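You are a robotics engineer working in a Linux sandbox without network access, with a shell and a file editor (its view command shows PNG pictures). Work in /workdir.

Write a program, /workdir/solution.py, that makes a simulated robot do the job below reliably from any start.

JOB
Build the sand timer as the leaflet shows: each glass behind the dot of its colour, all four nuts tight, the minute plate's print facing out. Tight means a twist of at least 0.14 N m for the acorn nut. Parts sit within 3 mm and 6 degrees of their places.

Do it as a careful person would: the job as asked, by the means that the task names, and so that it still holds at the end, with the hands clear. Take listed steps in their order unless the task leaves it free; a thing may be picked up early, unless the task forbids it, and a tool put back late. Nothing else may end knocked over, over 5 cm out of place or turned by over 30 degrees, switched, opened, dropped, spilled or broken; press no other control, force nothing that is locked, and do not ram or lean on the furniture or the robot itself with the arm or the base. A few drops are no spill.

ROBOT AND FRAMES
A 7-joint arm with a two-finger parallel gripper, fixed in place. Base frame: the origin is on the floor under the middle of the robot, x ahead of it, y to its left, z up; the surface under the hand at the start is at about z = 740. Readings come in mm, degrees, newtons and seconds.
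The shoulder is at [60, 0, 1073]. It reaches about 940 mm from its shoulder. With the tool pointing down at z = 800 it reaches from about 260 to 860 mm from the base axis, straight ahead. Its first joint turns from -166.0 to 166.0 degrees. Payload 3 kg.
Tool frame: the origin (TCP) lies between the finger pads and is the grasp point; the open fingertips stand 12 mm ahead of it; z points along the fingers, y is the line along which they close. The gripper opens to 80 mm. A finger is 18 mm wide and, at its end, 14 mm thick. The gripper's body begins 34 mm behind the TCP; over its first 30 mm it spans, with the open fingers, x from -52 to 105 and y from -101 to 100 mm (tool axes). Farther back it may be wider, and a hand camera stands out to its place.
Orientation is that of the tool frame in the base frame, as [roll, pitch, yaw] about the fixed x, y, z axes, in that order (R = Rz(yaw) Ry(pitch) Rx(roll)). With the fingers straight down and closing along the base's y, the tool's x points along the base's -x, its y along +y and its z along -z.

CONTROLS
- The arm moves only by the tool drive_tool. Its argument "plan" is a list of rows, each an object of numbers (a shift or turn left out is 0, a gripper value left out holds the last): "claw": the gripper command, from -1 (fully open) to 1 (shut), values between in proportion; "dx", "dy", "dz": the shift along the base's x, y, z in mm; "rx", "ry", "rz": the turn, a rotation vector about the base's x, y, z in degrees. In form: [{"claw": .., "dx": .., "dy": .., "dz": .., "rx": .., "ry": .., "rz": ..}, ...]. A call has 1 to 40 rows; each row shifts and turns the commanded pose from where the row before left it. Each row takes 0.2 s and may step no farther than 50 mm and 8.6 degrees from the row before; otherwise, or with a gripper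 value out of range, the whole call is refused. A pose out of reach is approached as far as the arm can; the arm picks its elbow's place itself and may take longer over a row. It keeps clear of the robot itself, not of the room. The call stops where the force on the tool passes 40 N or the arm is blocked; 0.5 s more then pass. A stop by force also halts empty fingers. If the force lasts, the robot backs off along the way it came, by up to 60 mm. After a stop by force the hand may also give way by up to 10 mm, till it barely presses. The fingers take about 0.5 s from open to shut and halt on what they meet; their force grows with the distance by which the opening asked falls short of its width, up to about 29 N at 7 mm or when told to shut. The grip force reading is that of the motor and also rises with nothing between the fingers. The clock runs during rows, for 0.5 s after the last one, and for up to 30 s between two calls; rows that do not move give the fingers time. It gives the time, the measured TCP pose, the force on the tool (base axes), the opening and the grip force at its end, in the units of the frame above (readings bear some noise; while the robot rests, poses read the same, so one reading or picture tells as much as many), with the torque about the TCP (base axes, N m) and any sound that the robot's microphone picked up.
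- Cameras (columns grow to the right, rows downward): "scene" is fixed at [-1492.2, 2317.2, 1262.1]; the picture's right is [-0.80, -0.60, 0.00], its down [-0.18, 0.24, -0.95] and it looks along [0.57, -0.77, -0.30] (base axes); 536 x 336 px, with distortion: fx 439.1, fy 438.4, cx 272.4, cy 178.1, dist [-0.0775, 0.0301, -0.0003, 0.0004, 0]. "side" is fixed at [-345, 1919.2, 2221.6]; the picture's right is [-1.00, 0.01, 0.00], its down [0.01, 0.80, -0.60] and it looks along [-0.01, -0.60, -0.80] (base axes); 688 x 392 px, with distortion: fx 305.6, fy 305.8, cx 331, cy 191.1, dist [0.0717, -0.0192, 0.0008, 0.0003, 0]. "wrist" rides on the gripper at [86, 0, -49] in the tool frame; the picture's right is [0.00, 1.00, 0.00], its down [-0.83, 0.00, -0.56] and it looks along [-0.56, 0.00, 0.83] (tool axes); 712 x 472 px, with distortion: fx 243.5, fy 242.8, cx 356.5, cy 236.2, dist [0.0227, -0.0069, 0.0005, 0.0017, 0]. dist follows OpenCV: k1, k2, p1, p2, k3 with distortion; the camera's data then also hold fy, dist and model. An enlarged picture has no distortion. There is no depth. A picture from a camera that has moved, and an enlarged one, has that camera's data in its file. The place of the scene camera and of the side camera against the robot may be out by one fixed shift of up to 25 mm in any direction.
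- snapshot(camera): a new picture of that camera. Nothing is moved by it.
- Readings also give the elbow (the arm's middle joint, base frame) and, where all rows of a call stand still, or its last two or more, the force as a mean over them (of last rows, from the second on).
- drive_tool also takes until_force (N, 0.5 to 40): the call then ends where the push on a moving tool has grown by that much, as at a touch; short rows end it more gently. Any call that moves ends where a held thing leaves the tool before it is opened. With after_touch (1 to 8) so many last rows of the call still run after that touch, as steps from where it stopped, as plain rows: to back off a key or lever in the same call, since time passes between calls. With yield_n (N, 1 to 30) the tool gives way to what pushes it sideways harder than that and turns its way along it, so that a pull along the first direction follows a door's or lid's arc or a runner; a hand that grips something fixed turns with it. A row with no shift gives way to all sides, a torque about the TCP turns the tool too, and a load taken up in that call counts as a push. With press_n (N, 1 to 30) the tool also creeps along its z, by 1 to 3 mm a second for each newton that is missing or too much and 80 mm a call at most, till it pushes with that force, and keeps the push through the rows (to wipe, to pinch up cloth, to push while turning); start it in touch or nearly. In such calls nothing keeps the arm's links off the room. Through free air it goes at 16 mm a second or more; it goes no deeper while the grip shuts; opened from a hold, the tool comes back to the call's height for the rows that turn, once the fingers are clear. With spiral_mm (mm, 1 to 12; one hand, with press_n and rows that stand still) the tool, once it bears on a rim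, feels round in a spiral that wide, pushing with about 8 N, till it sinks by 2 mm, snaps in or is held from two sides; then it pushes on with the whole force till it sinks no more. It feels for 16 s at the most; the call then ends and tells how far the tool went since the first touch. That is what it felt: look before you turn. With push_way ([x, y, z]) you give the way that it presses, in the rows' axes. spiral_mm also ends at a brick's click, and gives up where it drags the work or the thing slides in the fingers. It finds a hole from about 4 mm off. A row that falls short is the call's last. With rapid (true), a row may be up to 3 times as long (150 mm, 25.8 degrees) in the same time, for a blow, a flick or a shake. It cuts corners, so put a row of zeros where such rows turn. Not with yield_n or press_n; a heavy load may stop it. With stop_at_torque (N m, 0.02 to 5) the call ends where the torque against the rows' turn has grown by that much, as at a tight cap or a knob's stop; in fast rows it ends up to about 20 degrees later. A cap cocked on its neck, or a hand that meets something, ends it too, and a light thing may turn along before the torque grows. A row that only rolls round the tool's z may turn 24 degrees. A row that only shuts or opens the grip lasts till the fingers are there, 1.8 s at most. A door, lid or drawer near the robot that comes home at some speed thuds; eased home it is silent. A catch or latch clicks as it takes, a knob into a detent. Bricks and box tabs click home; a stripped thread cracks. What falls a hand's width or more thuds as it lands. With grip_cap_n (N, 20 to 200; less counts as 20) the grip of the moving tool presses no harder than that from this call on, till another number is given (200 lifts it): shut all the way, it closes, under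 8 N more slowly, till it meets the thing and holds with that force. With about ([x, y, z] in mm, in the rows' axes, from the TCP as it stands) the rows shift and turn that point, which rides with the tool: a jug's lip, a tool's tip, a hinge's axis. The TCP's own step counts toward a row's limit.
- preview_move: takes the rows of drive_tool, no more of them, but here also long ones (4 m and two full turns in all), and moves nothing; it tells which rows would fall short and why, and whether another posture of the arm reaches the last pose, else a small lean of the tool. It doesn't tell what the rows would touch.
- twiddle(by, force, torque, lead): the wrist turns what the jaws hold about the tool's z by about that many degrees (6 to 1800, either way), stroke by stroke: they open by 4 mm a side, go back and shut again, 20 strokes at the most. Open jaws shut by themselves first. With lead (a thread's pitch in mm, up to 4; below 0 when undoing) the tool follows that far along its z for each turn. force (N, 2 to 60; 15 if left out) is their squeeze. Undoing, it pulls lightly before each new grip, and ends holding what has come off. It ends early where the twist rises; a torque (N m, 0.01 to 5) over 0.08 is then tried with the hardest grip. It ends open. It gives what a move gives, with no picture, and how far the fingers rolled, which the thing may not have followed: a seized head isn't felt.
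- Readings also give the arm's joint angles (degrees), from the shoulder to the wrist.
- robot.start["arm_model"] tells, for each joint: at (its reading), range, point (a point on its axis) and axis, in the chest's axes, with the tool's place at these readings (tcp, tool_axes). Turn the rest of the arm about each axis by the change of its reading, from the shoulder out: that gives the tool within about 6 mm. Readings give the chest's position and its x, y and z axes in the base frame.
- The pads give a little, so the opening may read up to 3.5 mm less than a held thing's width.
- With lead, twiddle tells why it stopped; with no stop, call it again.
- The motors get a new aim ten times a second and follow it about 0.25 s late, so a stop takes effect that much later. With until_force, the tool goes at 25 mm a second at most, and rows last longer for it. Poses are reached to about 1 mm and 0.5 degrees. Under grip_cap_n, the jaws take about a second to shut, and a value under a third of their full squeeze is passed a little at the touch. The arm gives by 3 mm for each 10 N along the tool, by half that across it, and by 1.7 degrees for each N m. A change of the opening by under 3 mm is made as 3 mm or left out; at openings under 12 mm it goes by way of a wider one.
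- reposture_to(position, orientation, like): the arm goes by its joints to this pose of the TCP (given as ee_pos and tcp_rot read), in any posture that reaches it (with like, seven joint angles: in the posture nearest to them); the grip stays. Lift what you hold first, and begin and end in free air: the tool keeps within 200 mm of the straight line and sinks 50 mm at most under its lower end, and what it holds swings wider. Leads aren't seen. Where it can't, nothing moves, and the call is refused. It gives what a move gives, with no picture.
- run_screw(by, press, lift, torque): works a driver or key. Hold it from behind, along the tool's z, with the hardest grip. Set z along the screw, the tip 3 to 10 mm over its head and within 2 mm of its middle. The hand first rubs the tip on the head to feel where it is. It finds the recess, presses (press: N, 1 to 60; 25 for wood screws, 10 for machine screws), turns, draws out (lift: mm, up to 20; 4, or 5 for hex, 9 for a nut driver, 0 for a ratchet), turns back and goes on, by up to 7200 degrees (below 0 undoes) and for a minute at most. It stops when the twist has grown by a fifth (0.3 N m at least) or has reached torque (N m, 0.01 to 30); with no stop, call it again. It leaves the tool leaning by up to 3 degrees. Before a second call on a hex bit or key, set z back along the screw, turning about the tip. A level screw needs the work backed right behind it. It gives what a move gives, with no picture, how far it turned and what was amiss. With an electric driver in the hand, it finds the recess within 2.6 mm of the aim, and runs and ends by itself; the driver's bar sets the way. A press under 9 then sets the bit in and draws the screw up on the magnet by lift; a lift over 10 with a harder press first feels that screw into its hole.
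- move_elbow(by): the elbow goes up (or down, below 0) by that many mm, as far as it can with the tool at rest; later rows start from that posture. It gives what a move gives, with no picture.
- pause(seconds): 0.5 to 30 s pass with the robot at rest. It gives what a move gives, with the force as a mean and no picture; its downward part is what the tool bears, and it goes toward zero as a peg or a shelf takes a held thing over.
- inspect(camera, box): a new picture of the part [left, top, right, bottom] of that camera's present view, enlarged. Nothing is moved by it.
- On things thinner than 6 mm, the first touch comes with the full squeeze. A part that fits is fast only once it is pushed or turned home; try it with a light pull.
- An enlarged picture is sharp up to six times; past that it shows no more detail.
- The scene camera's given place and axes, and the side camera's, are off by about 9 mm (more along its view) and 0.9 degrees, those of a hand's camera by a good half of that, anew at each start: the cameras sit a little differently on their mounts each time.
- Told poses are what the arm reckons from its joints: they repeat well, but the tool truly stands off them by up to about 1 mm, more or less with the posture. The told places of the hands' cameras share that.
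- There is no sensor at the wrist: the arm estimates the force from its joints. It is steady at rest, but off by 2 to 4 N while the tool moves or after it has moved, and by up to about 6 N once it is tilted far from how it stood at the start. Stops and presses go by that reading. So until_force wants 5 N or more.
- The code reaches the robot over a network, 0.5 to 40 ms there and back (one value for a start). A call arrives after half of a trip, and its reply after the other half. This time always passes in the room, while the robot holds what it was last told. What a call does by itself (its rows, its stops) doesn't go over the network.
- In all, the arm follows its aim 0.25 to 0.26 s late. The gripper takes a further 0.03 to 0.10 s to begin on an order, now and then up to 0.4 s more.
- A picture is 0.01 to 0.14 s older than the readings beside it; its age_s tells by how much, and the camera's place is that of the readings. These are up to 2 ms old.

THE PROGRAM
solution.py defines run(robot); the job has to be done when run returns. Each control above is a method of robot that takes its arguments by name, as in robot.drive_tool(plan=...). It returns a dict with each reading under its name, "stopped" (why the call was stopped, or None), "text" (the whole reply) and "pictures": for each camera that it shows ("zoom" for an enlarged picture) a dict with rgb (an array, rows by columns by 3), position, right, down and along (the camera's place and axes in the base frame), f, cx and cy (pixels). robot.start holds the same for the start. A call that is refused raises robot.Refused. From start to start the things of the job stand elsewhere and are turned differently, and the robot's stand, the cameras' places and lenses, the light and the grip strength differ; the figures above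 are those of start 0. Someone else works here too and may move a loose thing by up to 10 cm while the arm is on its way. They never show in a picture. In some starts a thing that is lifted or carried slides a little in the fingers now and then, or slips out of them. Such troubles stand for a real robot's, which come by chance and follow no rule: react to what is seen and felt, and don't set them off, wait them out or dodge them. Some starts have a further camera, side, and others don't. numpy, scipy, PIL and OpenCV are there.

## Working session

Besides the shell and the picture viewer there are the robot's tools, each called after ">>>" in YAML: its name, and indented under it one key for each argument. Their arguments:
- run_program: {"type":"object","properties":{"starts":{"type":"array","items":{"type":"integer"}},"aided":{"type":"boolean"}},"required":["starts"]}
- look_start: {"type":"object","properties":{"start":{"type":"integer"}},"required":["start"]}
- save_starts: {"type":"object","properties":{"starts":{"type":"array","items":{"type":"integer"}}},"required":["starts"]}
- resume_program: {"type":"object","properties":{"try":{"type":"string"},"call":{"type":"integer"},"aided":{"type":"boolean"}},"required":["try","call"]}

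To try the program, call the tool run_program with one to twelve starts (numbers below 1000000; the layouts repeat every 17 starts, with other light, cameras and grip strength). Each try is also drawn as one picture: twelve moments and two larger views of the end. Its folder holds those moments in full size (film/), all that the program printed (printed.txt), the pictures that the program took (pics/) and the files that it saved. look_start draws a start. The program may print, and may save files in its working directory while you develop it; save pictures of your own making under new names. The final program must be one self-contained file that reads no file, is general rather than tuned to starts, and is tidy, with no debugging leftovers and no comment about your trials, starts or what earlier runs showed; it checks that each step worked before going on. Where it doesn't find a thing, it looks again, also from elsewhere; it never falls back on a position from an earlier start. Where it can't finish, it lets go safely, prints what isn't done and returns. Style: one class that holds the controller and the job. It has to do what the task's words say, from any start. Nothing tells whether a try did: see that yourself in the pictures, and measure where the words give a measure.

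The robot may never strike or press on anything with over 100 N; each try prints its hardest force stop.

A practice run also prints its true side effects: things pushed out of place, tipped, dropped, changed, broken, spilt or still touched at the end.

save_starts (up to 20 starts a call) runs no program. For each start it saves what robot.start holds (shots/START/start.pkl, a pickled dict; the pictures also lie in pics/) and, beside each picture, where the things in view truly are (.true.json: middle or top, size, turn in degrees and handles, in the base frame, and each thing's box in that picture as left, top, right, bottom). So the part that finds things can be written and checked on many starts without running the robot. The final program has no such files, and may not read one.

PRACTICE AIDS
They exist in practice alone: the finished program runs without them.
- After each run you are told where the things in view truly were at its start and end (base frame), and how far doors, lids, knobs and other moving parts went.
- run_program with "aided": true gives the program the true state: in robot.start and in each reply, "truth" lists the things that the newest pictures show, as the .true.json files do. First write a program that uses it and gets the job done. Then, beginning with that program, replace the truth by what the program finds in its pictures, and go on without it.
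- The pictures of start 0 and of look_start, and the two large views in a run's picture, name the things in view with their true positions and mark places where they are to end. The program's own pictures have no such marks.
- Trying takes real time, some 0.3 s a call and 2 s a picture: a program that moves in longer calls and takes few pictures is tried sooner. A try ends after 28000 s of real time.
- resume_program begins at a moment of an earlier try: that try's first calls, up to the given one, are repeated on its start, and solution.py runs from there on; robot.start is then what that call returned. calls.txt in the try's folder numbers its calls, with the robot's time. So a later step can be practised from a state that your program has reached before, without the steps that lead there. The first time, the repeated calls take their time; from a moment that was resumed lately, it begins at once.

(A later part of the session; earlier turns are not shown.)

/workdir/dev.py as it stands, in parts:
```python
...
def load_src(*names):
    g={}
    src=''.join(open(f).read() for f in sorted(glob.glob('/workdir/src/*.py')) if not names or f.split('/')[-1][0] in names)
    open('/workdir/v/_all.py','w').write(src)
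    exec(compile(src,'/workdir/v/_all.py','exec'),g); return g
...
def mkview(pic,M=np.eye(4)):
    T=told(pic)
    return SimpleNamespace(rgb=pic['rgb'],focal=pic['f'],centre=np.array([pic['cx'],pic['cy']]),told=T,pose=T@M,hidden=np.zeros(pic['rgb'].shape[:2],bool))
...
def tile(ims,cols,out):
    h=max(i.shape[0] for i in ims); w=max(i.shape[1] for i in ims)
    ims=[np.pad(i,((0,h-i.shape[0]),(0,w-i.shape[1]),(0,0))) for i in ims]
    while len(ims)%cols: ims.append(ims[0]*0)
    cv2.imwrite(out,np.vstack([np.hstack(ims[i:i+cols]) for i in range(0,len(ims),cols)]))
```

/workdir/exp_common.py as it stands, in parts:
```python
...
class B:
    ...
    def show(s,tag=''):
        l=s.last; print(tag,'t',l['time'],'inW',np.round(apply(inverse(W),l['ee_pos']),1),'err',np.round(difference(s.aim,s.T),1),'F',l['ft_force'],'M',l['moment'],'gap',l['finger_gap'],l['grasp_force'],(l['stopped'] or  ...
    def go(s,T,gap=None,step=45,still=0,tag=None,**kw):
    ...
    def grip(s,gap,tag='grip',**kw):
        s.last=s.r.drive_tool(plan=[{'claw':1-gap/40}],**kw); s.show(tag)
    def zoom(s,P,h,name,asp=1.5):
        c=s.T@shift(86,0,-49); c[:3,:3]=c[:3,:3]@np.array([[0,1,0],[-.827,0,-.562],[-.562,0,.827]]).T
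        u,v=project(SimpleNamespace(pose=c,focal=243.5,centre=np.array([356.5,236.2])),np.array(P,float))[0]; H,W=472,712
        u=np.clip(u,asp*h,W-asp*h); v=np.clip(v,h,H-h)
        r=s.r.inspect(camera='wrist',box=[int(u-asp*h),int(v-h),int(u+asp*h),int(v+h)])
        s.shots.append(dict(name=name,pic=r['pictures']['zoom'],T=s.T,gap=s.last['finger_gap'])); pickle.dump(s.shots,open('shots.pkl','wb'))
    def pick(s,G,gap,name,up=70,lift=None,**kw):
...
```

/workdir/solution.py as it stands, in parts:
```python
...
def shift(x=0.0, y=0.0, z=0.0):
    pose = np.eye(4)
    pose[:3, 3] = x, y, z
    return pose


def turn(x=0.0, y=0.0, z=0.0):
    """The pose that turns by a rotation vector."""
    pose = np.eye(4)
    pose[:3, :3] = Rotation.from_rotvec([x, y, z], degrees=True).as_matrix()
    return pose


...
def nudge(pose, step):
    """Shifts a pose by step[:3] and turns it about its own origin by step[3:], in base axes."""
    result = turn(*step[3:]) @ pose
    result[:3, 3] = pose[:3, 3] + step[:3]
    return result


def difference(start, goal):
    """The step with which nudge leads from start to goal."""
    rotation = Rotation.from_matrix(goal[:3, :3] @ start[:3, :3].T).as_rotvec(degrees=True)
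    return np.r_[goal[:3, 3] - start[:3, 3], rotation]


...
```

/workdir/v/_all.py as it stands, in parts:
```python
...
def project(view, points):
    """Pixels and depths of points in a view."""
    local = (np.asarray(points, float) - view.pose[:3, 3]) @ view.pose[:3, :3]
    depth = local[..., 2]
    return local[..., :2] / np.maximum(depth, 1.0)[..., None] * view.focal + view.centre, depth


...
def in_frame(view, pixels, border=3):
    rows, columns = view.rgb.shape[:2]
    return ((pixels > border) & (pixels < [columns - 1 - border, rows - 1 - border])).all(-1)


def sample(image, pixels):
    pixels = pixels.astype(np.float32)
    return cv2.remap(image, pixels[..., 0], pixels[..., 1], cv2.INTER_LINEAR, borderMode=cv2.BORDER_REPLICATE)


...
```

```bash
cd /workdir; cut -c1-330 runs/011_start0/printed.txt
```

```text
at t 155.1 inW [-10.4 196.2  14.1] err [ 0.2 -0.4  0.1 -0.1 -0.1 -0.1] F [0.7, -0.9, -0.3] M [0.12, 0.11, -0.15] gap 40.5 0.0  []
grip t 156.0 inW [-10.4 196.2  13.8] err [ 0.2 -0.4 -0.2 -0.1 -0.1 -0.1] F [0.5, -0.8, -0.5] M [0.1, 0.09, -0.13] gap 21.1 29.0  []
lifted t 158.8 inW [-10.  196.2 199.8] err [-0.2 -0.3 -0.2 -0.1 -0.1 -0.1] F [-0.3, -0.3, -0.9] M [-0.06, 0.11, -0.01] gap 21.1 29.2  []
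on t 164.3 inW [ 80.4 -27.9 149.4] err [-0.4  0.   5.4 -0.1 -0.1  0. ] F [0.4, -1.2, -0.2] M [0.1, 0.2, 0.0] gap 21.1 29.7 stopped in row 10: the force on the tool []
[]
pull t 165.7 inW [ 80.1 -27.8 151.4] err [ 0.3 -0.2  0.   0.   0.   0. ] F [1.3, 0.1, -1.9] M [-0.13, 0.26, -0.17] gap 21.1 28.9  []
on t 167.3 inW [ 80.  -28.  149.3] err [-0.   0.   5.3 -0.1 -0.1  0. ] F [1.5, 0.3, -0.7] M [-0.1, 0.19, -0.2] gap 21.1 28.7 stopped in row 6: the force on the tool  []
twiddle t 238.1 inW [ 80.5 -28.1 147.1] err [0. 0. 0. 0. 0. 0.] F [0.5, -0.3, -0.2] M [-0.04, 0.18, 0.03] gap 34.0 0.0  ['fingers rolled: 689.0', 'strokes: 11']
[179.4, 0.5, -159.8] [-3.2, 3.6, 0.0, 146.0, 1.5, 30.1, -24.6] []
twiddle t 303.6 inW [ 80.9 -28.4 144.9] err [0. 0. 0. 0. 0. 0.] F [0.1, -0.6, -0.4] M [0.09, 0.16, 0.1] gap 33.6 0.0  ['fingers rolled: 840.0', 'strokes: 9']
[179.3, -0.7, 80.3] [2.9, 3.7, -5.8, 146.5, 2.1, 29.0, 94.9] []
twiddle t 372.1 inW [ 81.1 -27.6 143.9] err [0. 0. 0. 0. 0. 0.] F [0.3, -0.3, -0.7] M [-0.11, 0.15, -0.06] gap 33.4 0.0 the twist at the wrist rose to the torqu ['fingers rolled: 442.0', 'strokes: 9', 'stopped: the twist at the wrist rose to the torque asked for']
[-179.3, 0.1, -21.8] [-9.7, 4.0, 6.4, 146.1, 0.6, 29.7, -161.9] []
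[-6.5, 4.0, 3.3, 146.2, 0.7, 29.7, -99.9]
grip t 375.5 inW [ 81.2 -27.5 144.1] err [-0.2 -0.1  0.2 -0.2 -0.1 -0.2] F [-1.5, 0.0, 0.8] M [-0.11, 0.1, 0.01] gap 20.5 28.7  []
4 4.0 [-0.15, -0.03, 0.04] [-0.6, 0.5, 0.0] [] []
8 8.0 [-0.02, -0.08, -0.07] [-0.9, -0.6, -0.1] [] []
12 12.0 [0.01, 0.25, -0.14] [0.8, -0.6, -0.9] [] []
16 15.9 [-0.06, 0.18, -0.17] [-0.4, 0.8, 0.6] [] []
20 20.0 [0.06, 0.22, -0.06] [0.9, -1.6, -0.7] [] []
24 23.6 [0.07, 0.12, 0.12] [-1.3, -1.0, 0.2] [] []
28 27.5 [-0.04, 0.17, 0.18] [0.1, -0.3, -1.2] [] []
32 31.7 [-0.32, -0.09, 0.25] [0.1, 0.6, -0.6] [] []
36 35.6 [0.0, -0.12, 0.26] [-1.0, -0.3, -0.1] [] []
40 39.7 [-0.03, -0.17, 0.29] [-1.4, 0.5, 0.8] [] []
44 43.6 [-0.24, 0.09, 0.16] [0.2, -0.3, -0.5] [] []
48 48.1 [-0.1, 0.07, 0.06] [0.0, 0.3, -0.8] [] []
grip t 390.4 inW [ 81.4 -27.6 144. ] err [-0.1  0.2 -0.1 -0.2 -0.2 -0.1] F [0.0, 0.3, -0.9] M [-0.03, 0.12, -0.13] gap 34.4 0.1  []
grip t 391.4 inW [ 81.4 -27.6 144. ] err [-0.1  0.2 -0.1 -0.2 -0.2 -0.1] F [0.4, 0.3, -0.7] M [-0.08, 0.16, -0.12] gap 21.5 29.1  []
52 51.9 [-0.25, 0.05, 0.13] [0.3, -0.4, -0.2] [] []
56 56.0 [-0.11, 0.12, -0.08] [1.0, -0.7, -0.9] [] []
60 60.0 [0.02, 0.16, -0.1] [0.9, -0.4, -0.7] [] []
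64 64.1 [0.02, 0.22, -0.13] [-1.3, 0.2, -1.3] [] []
68 67.9 [-0.13, 0.07, -0.03] [0.1, 0.2, -1.0] [] []
72 71.7 [0.08, 0.05, 0.19] [2.7, 0.8, -1.1] [] []
76 75.7 [-0.03, 0.16, 0.02] [2.2, 1.0, 0.4] [] []
80 79.9 [0.06, -0.11, 0.16] [-1.2, -0.2, -0.2] [] []
84 83.8 [0.12, 0.07, 0.09] [-0.7, -0.7, -0.8] [] []
88 87.9 [-0.25, 0.1, 0.21] [-0.5, 0.1, -0.9] [] []
92 91.8 [-0.1, 0.08, -0.07] [0.2, -0.6, -1.4] [] []
96 96.1 [-0.14, -0.03, -0.09] [-0.9, -0.7, -0.8] [] []
100 100.0 [-0.1, 0.08, -0.16] [-0.7, -0.8, -0.5] [] []
104 103.9 [-0.11, 0.14, -0.03] [1.0, -0.8, -0.9] [] []
108 107.6 [0.09, 0.01, 0.38] [-0.2, -1.2, 0.8] [] []
112 111.7 [-0.21, 0.2, 0.25] [-0.2, 0.1, -1.0] [] []
116 115.5 [-0.09, 0.0, 0.34] [-0.6, 0.5, -1.1] [] []
120 119.6 [0.05, 0.08, 0.13] [-0.2, -1.1, -0.8] [] []
124 123.8 [0.13, 0.05, -0.07] [-0.4, -1.4, -0.9] [] []
128 128.1 [0.04, 0.06, 0.14] [-0.3, -0.8, -1.3] [] []
132 132.0 [-0.01, 0.19, -0.08] [-0.6, -0.7, -0.1] [] []
136 136.2 [-0.05, 0.18, -0.04] [0.5, -0.1, 0.2] [] []
140 140.1 [0.04, 0.37, 0.09] [0.7, -0.8, 0.0] [] []
144 143.7 [-0.02, -0.23, 0.27] [0.5, -0.2, -1.2] [] []
148 147.6 [-0.17, 0.39, 0.2] [0.5, -1.2, -1.2] [] []
152 151.6 [-0.07, 0.45, 0.09] [1.9, -0.1, -0.9] [] []
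156 156.0 [-0.01, 0.23, 0.01] [0.6, -0.2, -1.1] [] []
160 159.8 [-0.05, 0.42, 0.02] [0.6, 0.2, 0.2] [] []
164 164.0 [0.16, 0.01, 0.06] [0.3, -1.1, -0.8] [] []
168 168.1 [-0.15, 0.25, -0.13] [-1.3, -0.3, 0.9] [] []
172 171.9 [0.13, 0.02, -0.16] [-0.8, -0.5, -0.9] [] []
176 176.1 [-0.1, 0.2, -0.06] [1.2, 0.2, -0.4] [] []
grip t 430.0 inW [ 81.4 -27.6 144.2] err [-0.1  0.2  0.1 -0.   0.1 -0.1] F [-0.1, -0.3, -0.7] M [-0.12, 0.1, -0.01] gap 33.6 0.1  []
```

```bash
cd /workdir && grep -n twiddle runs/011_start0/calls.txt; cat > exp11.py <<'E'
def run(robot):
    b=B(robot)
    def nut():
        f=lambda r:[(t['yaw'],t['centre'][2]) for t in r.get('truth',[]) if 'nut' in t['name'] and t['centre'][2]>800]
        n=f(b.r.snapshot(camera='wrist'))
        if n: return n
        T=b.T; b.go(shift(z=40)@T,still=1); n=f(b.r.snapshot(camera='wrist')); b.go(T,step=20,still=1); return n,'up'
    print(nut(),b.last['joint angles'][6])
    for k in range(8):
        T=b.T; b.aim=T; m0=b.r.pause(seconds=0.5)['moment']; b.grip(0,tag='')
        b.last=b.r.drive_tool(plan=[{'rz':-5}]*5+[{'dx':0}]*3); m=b.last['moment']; b.aim=turn(z=0)@nudge(T,[0,0,0,0,0,-25]); e=difference(b.aim,b.T)[5]
        b.last=b.r.drive_tool(plan=[{'claw':.15}]); print('turn',k,m0[2],m[2],b.last['moment'][2],round(e,2),nut())
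    for tq in (0.14,0.2,0.2,0.3,0.3,0.5,1.0):
        b.last=b.r.twiddle(by=360,force=15,torque=tq,lead=1.0); b.aim=b.T; b.show('twiddle %s'%tq); print(nut())
E
cat src/[abcde]_*.py exp_common.py exp11.py > solution.py; sed -i "s/\*\*kw); s.show(tag)$/**kw); tag and s.show(tag)/" solution.py exp_common.py
```

```text
123:123 238.1 s twiddle
125:125 303.6 s twiddle
127:127 372.1 s twiddle
```

>>> resume_program:
  try: "runs/011_start0"
  call: 127
  aided: true

```text
start 0: the program ran to its end; ended at 569 s after 76 calls; force stops 0; side effects: none; picture: runs/012_start0/film.png
truly, at the start (base frame, mm): timer base middle [591.0, -55.0, 808.0], turned 169.0 degrees; cork seat middle [575.0, 134.0, 750.0], turned 59.0 degrees; blue sand glass middle [705.0, 300.0, 793.0], turned 90.0 degrees; steel cap middle [424.0, 133.0, 753.0], turned -48.0 degrees; cork seat middle [870.0, 317.0, 750.0], turned 102.0 degrees; yellow sand glass middle [660.0, 74.0, 787.0], turned 147.0 degrees; steel cap middle [518.0, 261.0, 753.0], turned -25.0 degrees; cork seat middle [791.0, 323.0, 750.0], turned 147.0 degrees; red sand glass middle [705.0, 370.0, 793.0], turned 90.0 degrees; steel cap middle [498.0, 351.0, 753.0], turned -31.0 degrees; spindle middle [752.0, -257.0, 796.0], turned 86.0 degrees; spindle middle [748.0, -317.0, 796.0], turned 86.0 degrees; spindle middle [744.0, -376.0, 796.0], turned 86.0 degrees; spindle middle [740.0, -436.0, 796.0], turned 86.0 degrees; timer top middle [470.0, -298.0, 746.0], turned 94.0 degrees; minute plate middle [750.0, 11.0, 761.0], turned -104.0 degrees
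truly, at the end (base frame, mm): timer base middle [587.0, -53.0, 808.0], turned 168.0 degrees; blue sand glass middle [705.0, 300.0, 793.0], turned 90.0 degrees; steel cap middle [424.0, 133.0, 753.0], turned -48.0 degrees; cork seat middle [870.0, 317.0, 750.0], turned 102.0 degrees; yellow sand glass middle [585.0, -64.0, 807.0], turned 135.0 degrees; cork seat middle [791.0, 323.0, 750.0], turned 147.0 degrees; red sand glass middle [705.0, 370.0, 793.0], turned 90.0 degrees; steel cap middle [498.0, 351.0, 753.0], turned -31.0 degrees; spindle middle [669.0, -55.0, 810.0], turned 78.0 degrees; spindle middle [656.0, -110.0, 810.0], turned 78.0 degrees; spindle middle [513.0, -21.0, 810.0], turned 78.0 degrees; spindle middle [740.0, -436.0, 796.0], turned 86.0 degrees; timer top middle [585.0, -65.0, 864.0], turned -12.0 degrees; minute plate middle [750.0, 11.0, 761.0], turned -104.0 degrees; acorn nut middle [594.0, -179.0, 750.0], turned 113.0 degrees; acorn nut middle [678.0, -178.0, 750.0], turned 147.0 degrees
[(-119.0, 884.0)] -161.9
turn 0 -0.06 0.11 -0.08 0.2 [(-143.0, 884.0)]
turn 1 -0.08 0.08 0.01 0.1 ([(-144.0, 884.0)], 'up')
turn 2 0.02 0.13 0.04 0.1 ([], 'up')
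turn 3 -0.02 0.23 0.02 0.4 ([], 'up')
turn 4 -0.06 -0.11 -0.08 -0.1 ([], 'up')
turn 5 0.04 -0.24 -0.25 -0.1 [(-153.0, 884.0)]
turn 6 -0.25 0.16 -0.06 0.3 [(-153.0, 884.0)]
turn 7 -0.06 -0.06 -0.08 -0.2 [(-153.0, 884.0)]
twiddle 0.14 t 431.9 inW [ 82.5 -28.4 144.6] err [0. 0. 0. 0. 0. 0.] F [-0.8, 0.0, -0.5] M [-0.15, 0.05, 0.01] gap 33.8 0.1 the twist at the wrist rose to the torqu ['fingers rolled: 1.0', 'strokes: 2', 'stopped: the twist at the wrist rose to the torque asked for']
[(-153.0, 884.0)]
twiddle 0.2 t 443.3 inW [ 82.5 -28.3 144.5] err [0. 0. 0. 0. 0. 0.] F [-0.8, -0.5, -1.2] M [-0.05, 0.07, -0.05] gap 32.9 0.0 the twist at the wrist rose to the torqu ['fingers rolled: 2.0', 'strokes: 2', 'stopped: the twist at the wrist rose to the torque asked for']
[(-153.0, 884.0)]
twiddle 0.2 t 454.0 inW [ 82.5 -28.4 144.4] err [0. 0. 0. 0. 0. 0.] F [-0.1, -0.4, -0.9] M [0.08, 0.16, -0.09] gap 32.9 0.0 the twist at the wrist rose to the torqu ['fingers rolled: 1.0', 'strokes: 2', 'stopped: the twist at the wrist rose to the torque asked for']
[(-153.0, 884.0)]
twiddle 0.3 t 483.5 inW [ 82.1 -29.7 144. ] err [0. 0. 0. 0. 0. 0.] F [0.1, -0.5, -0.8] M [0.04, 0.01, -0.1] gap 32.9 0.1  ['fingers rolled: 360.0', 'strokes: 3']
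[(-154.0, 884.0)]
twiddle 0.3 t 507.2 inW [ 81.9 -29.1 143.6] err [0. 0. 0. 0. 0. 0.] F [0.6, 0.2, -0.2] M [-0.06, 0.14, -0.07] gap 32.7 0.1 the twist at the wrist rose to the torqu ['fingers rolled: 116.0', 'strokes: 3', 'stopped: the twist at the wrist rose to the torque asked for']
([], 'up')
twiddle 0.5 t 536.1 inW [ 82.4 -29.2 143.8] err [0. 0. 0. 0. 0. 0.] F [1.0, -1.1, -1.5] M [-0.06, 0.21, -0.16] gap 33.2 0.2 it turns too hard, or the strokes slip,  ['fingers rolled: 160.0', 'strokes: 4', 'stopped: it turns too hard, or the strokes slip, at about 0.39 N m']
([], 'up')
twiddle 1.0 t 566.6 inW [ 84.4 -30.7 145.3] err [0. 0. 0. 0. 0. 0.] F [0.6, -0.5, -0.1] M [0.07, 0.23, -0.13] gap 34.4 0.1  ['fingers rolled: 360.0', 'strokes: 4']
([], 'up')
```

```bash
cd /workdir; head -14 runs/012_start0/printed.txt | cut -c1-330
```

```text
[(-119.0, 884.0)] -161.9
turn 0 -0.06 0.11 -0.08 0.2 [(-143.0, 884.0)]
turn 1 -0.08 0.08 0.01 0.1 ([(-144.0, 884.0)], 'up')
turn 2 0.02 0.13 0.04 0.1 ([], 'up')
turn 3 -0.02 0.23 0.02 0.4 ([], 'up')
turn 4 -0.06 -0.11 -0.08 -0.1 ([], 'up')
turn 5 0.04 -0.24 -0.25 -0.1 [(-153.0, 884.0)]
turn 6 -0.25 0.16 -0.06 0.3 [(-153.0, 884.0)]
turn 7 -0.06 -0.06 -0.08 -0.2 [(-153.0, 884.0)]
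twiddle 0.14 t 431.9 inW [ 82.5 -28.4 144.6] err [0. 0. 0. 0. 0. 0.] F [-0.8, 0.0, -0.5] M [-0.15, 0.05, 0.01] gap 33.8 0.1 the twist at the wrist rose to the torqu ['fingers rolled: 1.0', 'strokes: 2', 'stopped: the twist at the wrist rose to the torque asked for']
[(-153.0, 884.0)]
twiddle 0.2 t 443.3 inW [ 82.5 -28.3 144.5] err [0. 0. 0. 0. 0. 0.] F [-0.8, -0.5, -1.2] M [-0.05, 0.07, -0.05] gap 32.9 0.0 the twist at the wrist rose to the torqu ['fingers rolled: 2.0', 'strokes: 2', 'stopped: the twist at the wrist rose to the torque asked for']
[(-153.0, 884.0)]
twiddle 0.2 t 454.0 inW [ 82.5 -28.4 144.4] err [0. 0. 0. 0. 0. 0.] F [-0.1, -0.4, -0.9] M [0.08, 0.16, -0.09] gap 32.9 0.0 the twist at the wrist rose to the torqu ['fingers rolled: 1.0', 'strokes: 2', 'stopped: the twist at the wrist rose to the torque asked for']
```

```bash
cd /workdir && cat > m8.py <<'E'
from dev import *
import json
g=load_src(); globals().update({k:v for k,v in g.items() if k[0]!='_'})
ims=[]
X,Y=np.meshgrid(np.arange(1300,0,-4.),np.arange(900,-900,-4.),indexing='ij')
for s in range(17):
    st=pickle.load(open(f'shots/{s}/start.pkl','rb')); p=st['pictures']['wrist']; v=mkview(p)
    K=np.array([[p['f'],0,p['cx']],[0,p.get('fy',p['f']),p['cy']],[0,0,1]])
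    v.rgb=cv2.undistort(v.rgb,K,np.array(p['dist']))
    px,d=project(v,np.dstack([X,Y,X*0+740])); im=sample(v.rgb,px)[...,::-1].copy(); im[~(in_frame(v,px)&(d>0))]=0
    for r in (500,700,900): cv2.circle(im,(225,310),r//4,(255,255,255),1)
    cv2.putText(im,str(s),(5,20),0,.7,(0,0,255),2); ims.append(im[:,30:-30])
    t={}
    for f in glob.glob(f'shots/{s}/pics/*.true.json'):
        for x in json.load(open(f))['things']: t[(x['name'],tuple(x['centre']))]=x
    print(s,p['f'],p['rgb'].shape,st['chest position'],st['ee_pos'],[(x['centre'],x['yaw']) for k,x in t.items() if k[0] in('minute plate','timer base')])
tile(ims,5,'v/a.png')
E
python m8.py
```

```text
0 243.5 (472, 712, 3) [0.1, -0.0, 1073.1] [522.5, -92.8, 1020.3] [([591.0, -55.0, 808.0], 169.0), ([750.0, 11.0, 761.0], -104.0)]
1 243.5 (472, 712, 3) [0.0, -0.1, 1073.0] [403.2, 269.8, 1081.9] [([646.0, 38.0, 808.0], -99.0), ([763.0, 71.0, 761.0], -86.0)]
2 243.5 (472, 712, 3) [-0.1, 0.1, 1073.0] [357.0, -110.6, 1066.9] [([656.0, 33.0, 808.0], 73.0), ([780.0, 50.0, 761.0], -90.0)]
3 243.5 (472, 712, 3) [-0.1, -0.1, 1073.0] [367.1, 317.7, 1037.1] [([519.0, 35.0, 808.0], -15.0), ([759.0, 82.0, 761.0], -103.0)]
4 243.5 (472, 712, 3) [-0.1, -0.0, 1072.9] [229.6, 336.2, 1043.4] [([596.0, 95.0, 808.0], -90.0)]
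5 243.5 (472, 712, 3) [-0.0, -0.0, 1072.9] [394.1, 283.0, 1042.3] [([587.0, 99.0, 808.0], 159.0), ([760.0, 120.0, 761.0], -85.0)]
6 243.5 (472, 712, 3) [-0.0, 0.1, 1073.0] [392.3, -64.5, 1065.7] [([656.0, 7.0, 808.0], 104.0), ([780.0, 50.0, 761.0], -90.0)]
7 243.5 (472, 712, 3) [0.1, 0.0, 1073.1] [381.5, 409.7, 1039.6] [([620.0, 135.0, 808.0], 94.0), ([805.0, 148.0, 761.0], -91.0)]
8 243.5 (472, 712, 3) [-0.0, -0.1, 1073.1] [471.8, -70.8, 1078.1] [([605.0, 2.0, 808.0], -81.0), ([747.0, -60.0, 761.0], -86.0)]
9 243.5 (472, 712, 3) [-0.2, -0.1, 1072.9] [400.1, -146.3, 1025.7] [([656.0, -17.0, 808.0], -95.0), ([764.0, -69.0, 761.0], -96.0)]
10 243.5 (472, 712, 3) [-0.0, 0.3, 1073.0] [422.0, 238.9, 1066.2] [([648.0, -29.0, 808.0], -86.0), ([757.0, 43.0, 761.0], -85.0)]
11 243.5 (472, 712, 3) [-0.0, -0.2, 1073.0] [517.3, 46.1, 1002.7] [([429.0, 37.0, 808.0], -11.0), ([785.0, 101.0, 761.0], -89.0)]
12 243.5 (472, 712, 3) [0.1, -0.1, 1073.2] [438.1, 0.2, 991.7] [([610.0, -90.0, 808.0], -88.0), ([746.0, -86.0, 761.0], -83.0)]
13 243.5 (472, 712, 3) [-0.0, 0.2, 1073.0] [372.7, -295.9, 1044.7] [([644.0, -8.0, 808.0], 57.0), ([839.0, 59.0, 761.0], -88.0)]
14 243.5 (472, 712, 3) [-0.2, -0.1, 1073.2] [455.0, -64.5, 1019.7] [([627.0, 82.0, 808.0], 74.0), ([766.0, 60.0, 761.0], -73.0)]
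15 243.5 (472, 712, 3) [0.0, -0.0, 1072.8] [292.1, 420.6, 1014.8] [([458.0, 531.0, 808.0], -50.0), ([540.0, 614.0, 761.0], -63.0)]
16 243.5 (472, 712, 3) [-0.1, 0.2, 1073.1] [414.0, 114.6, 1003.7] [([448.0, 133.0, 808.0], -57.0), ([787.0, 7.0, 761.0], -86.0)]
```

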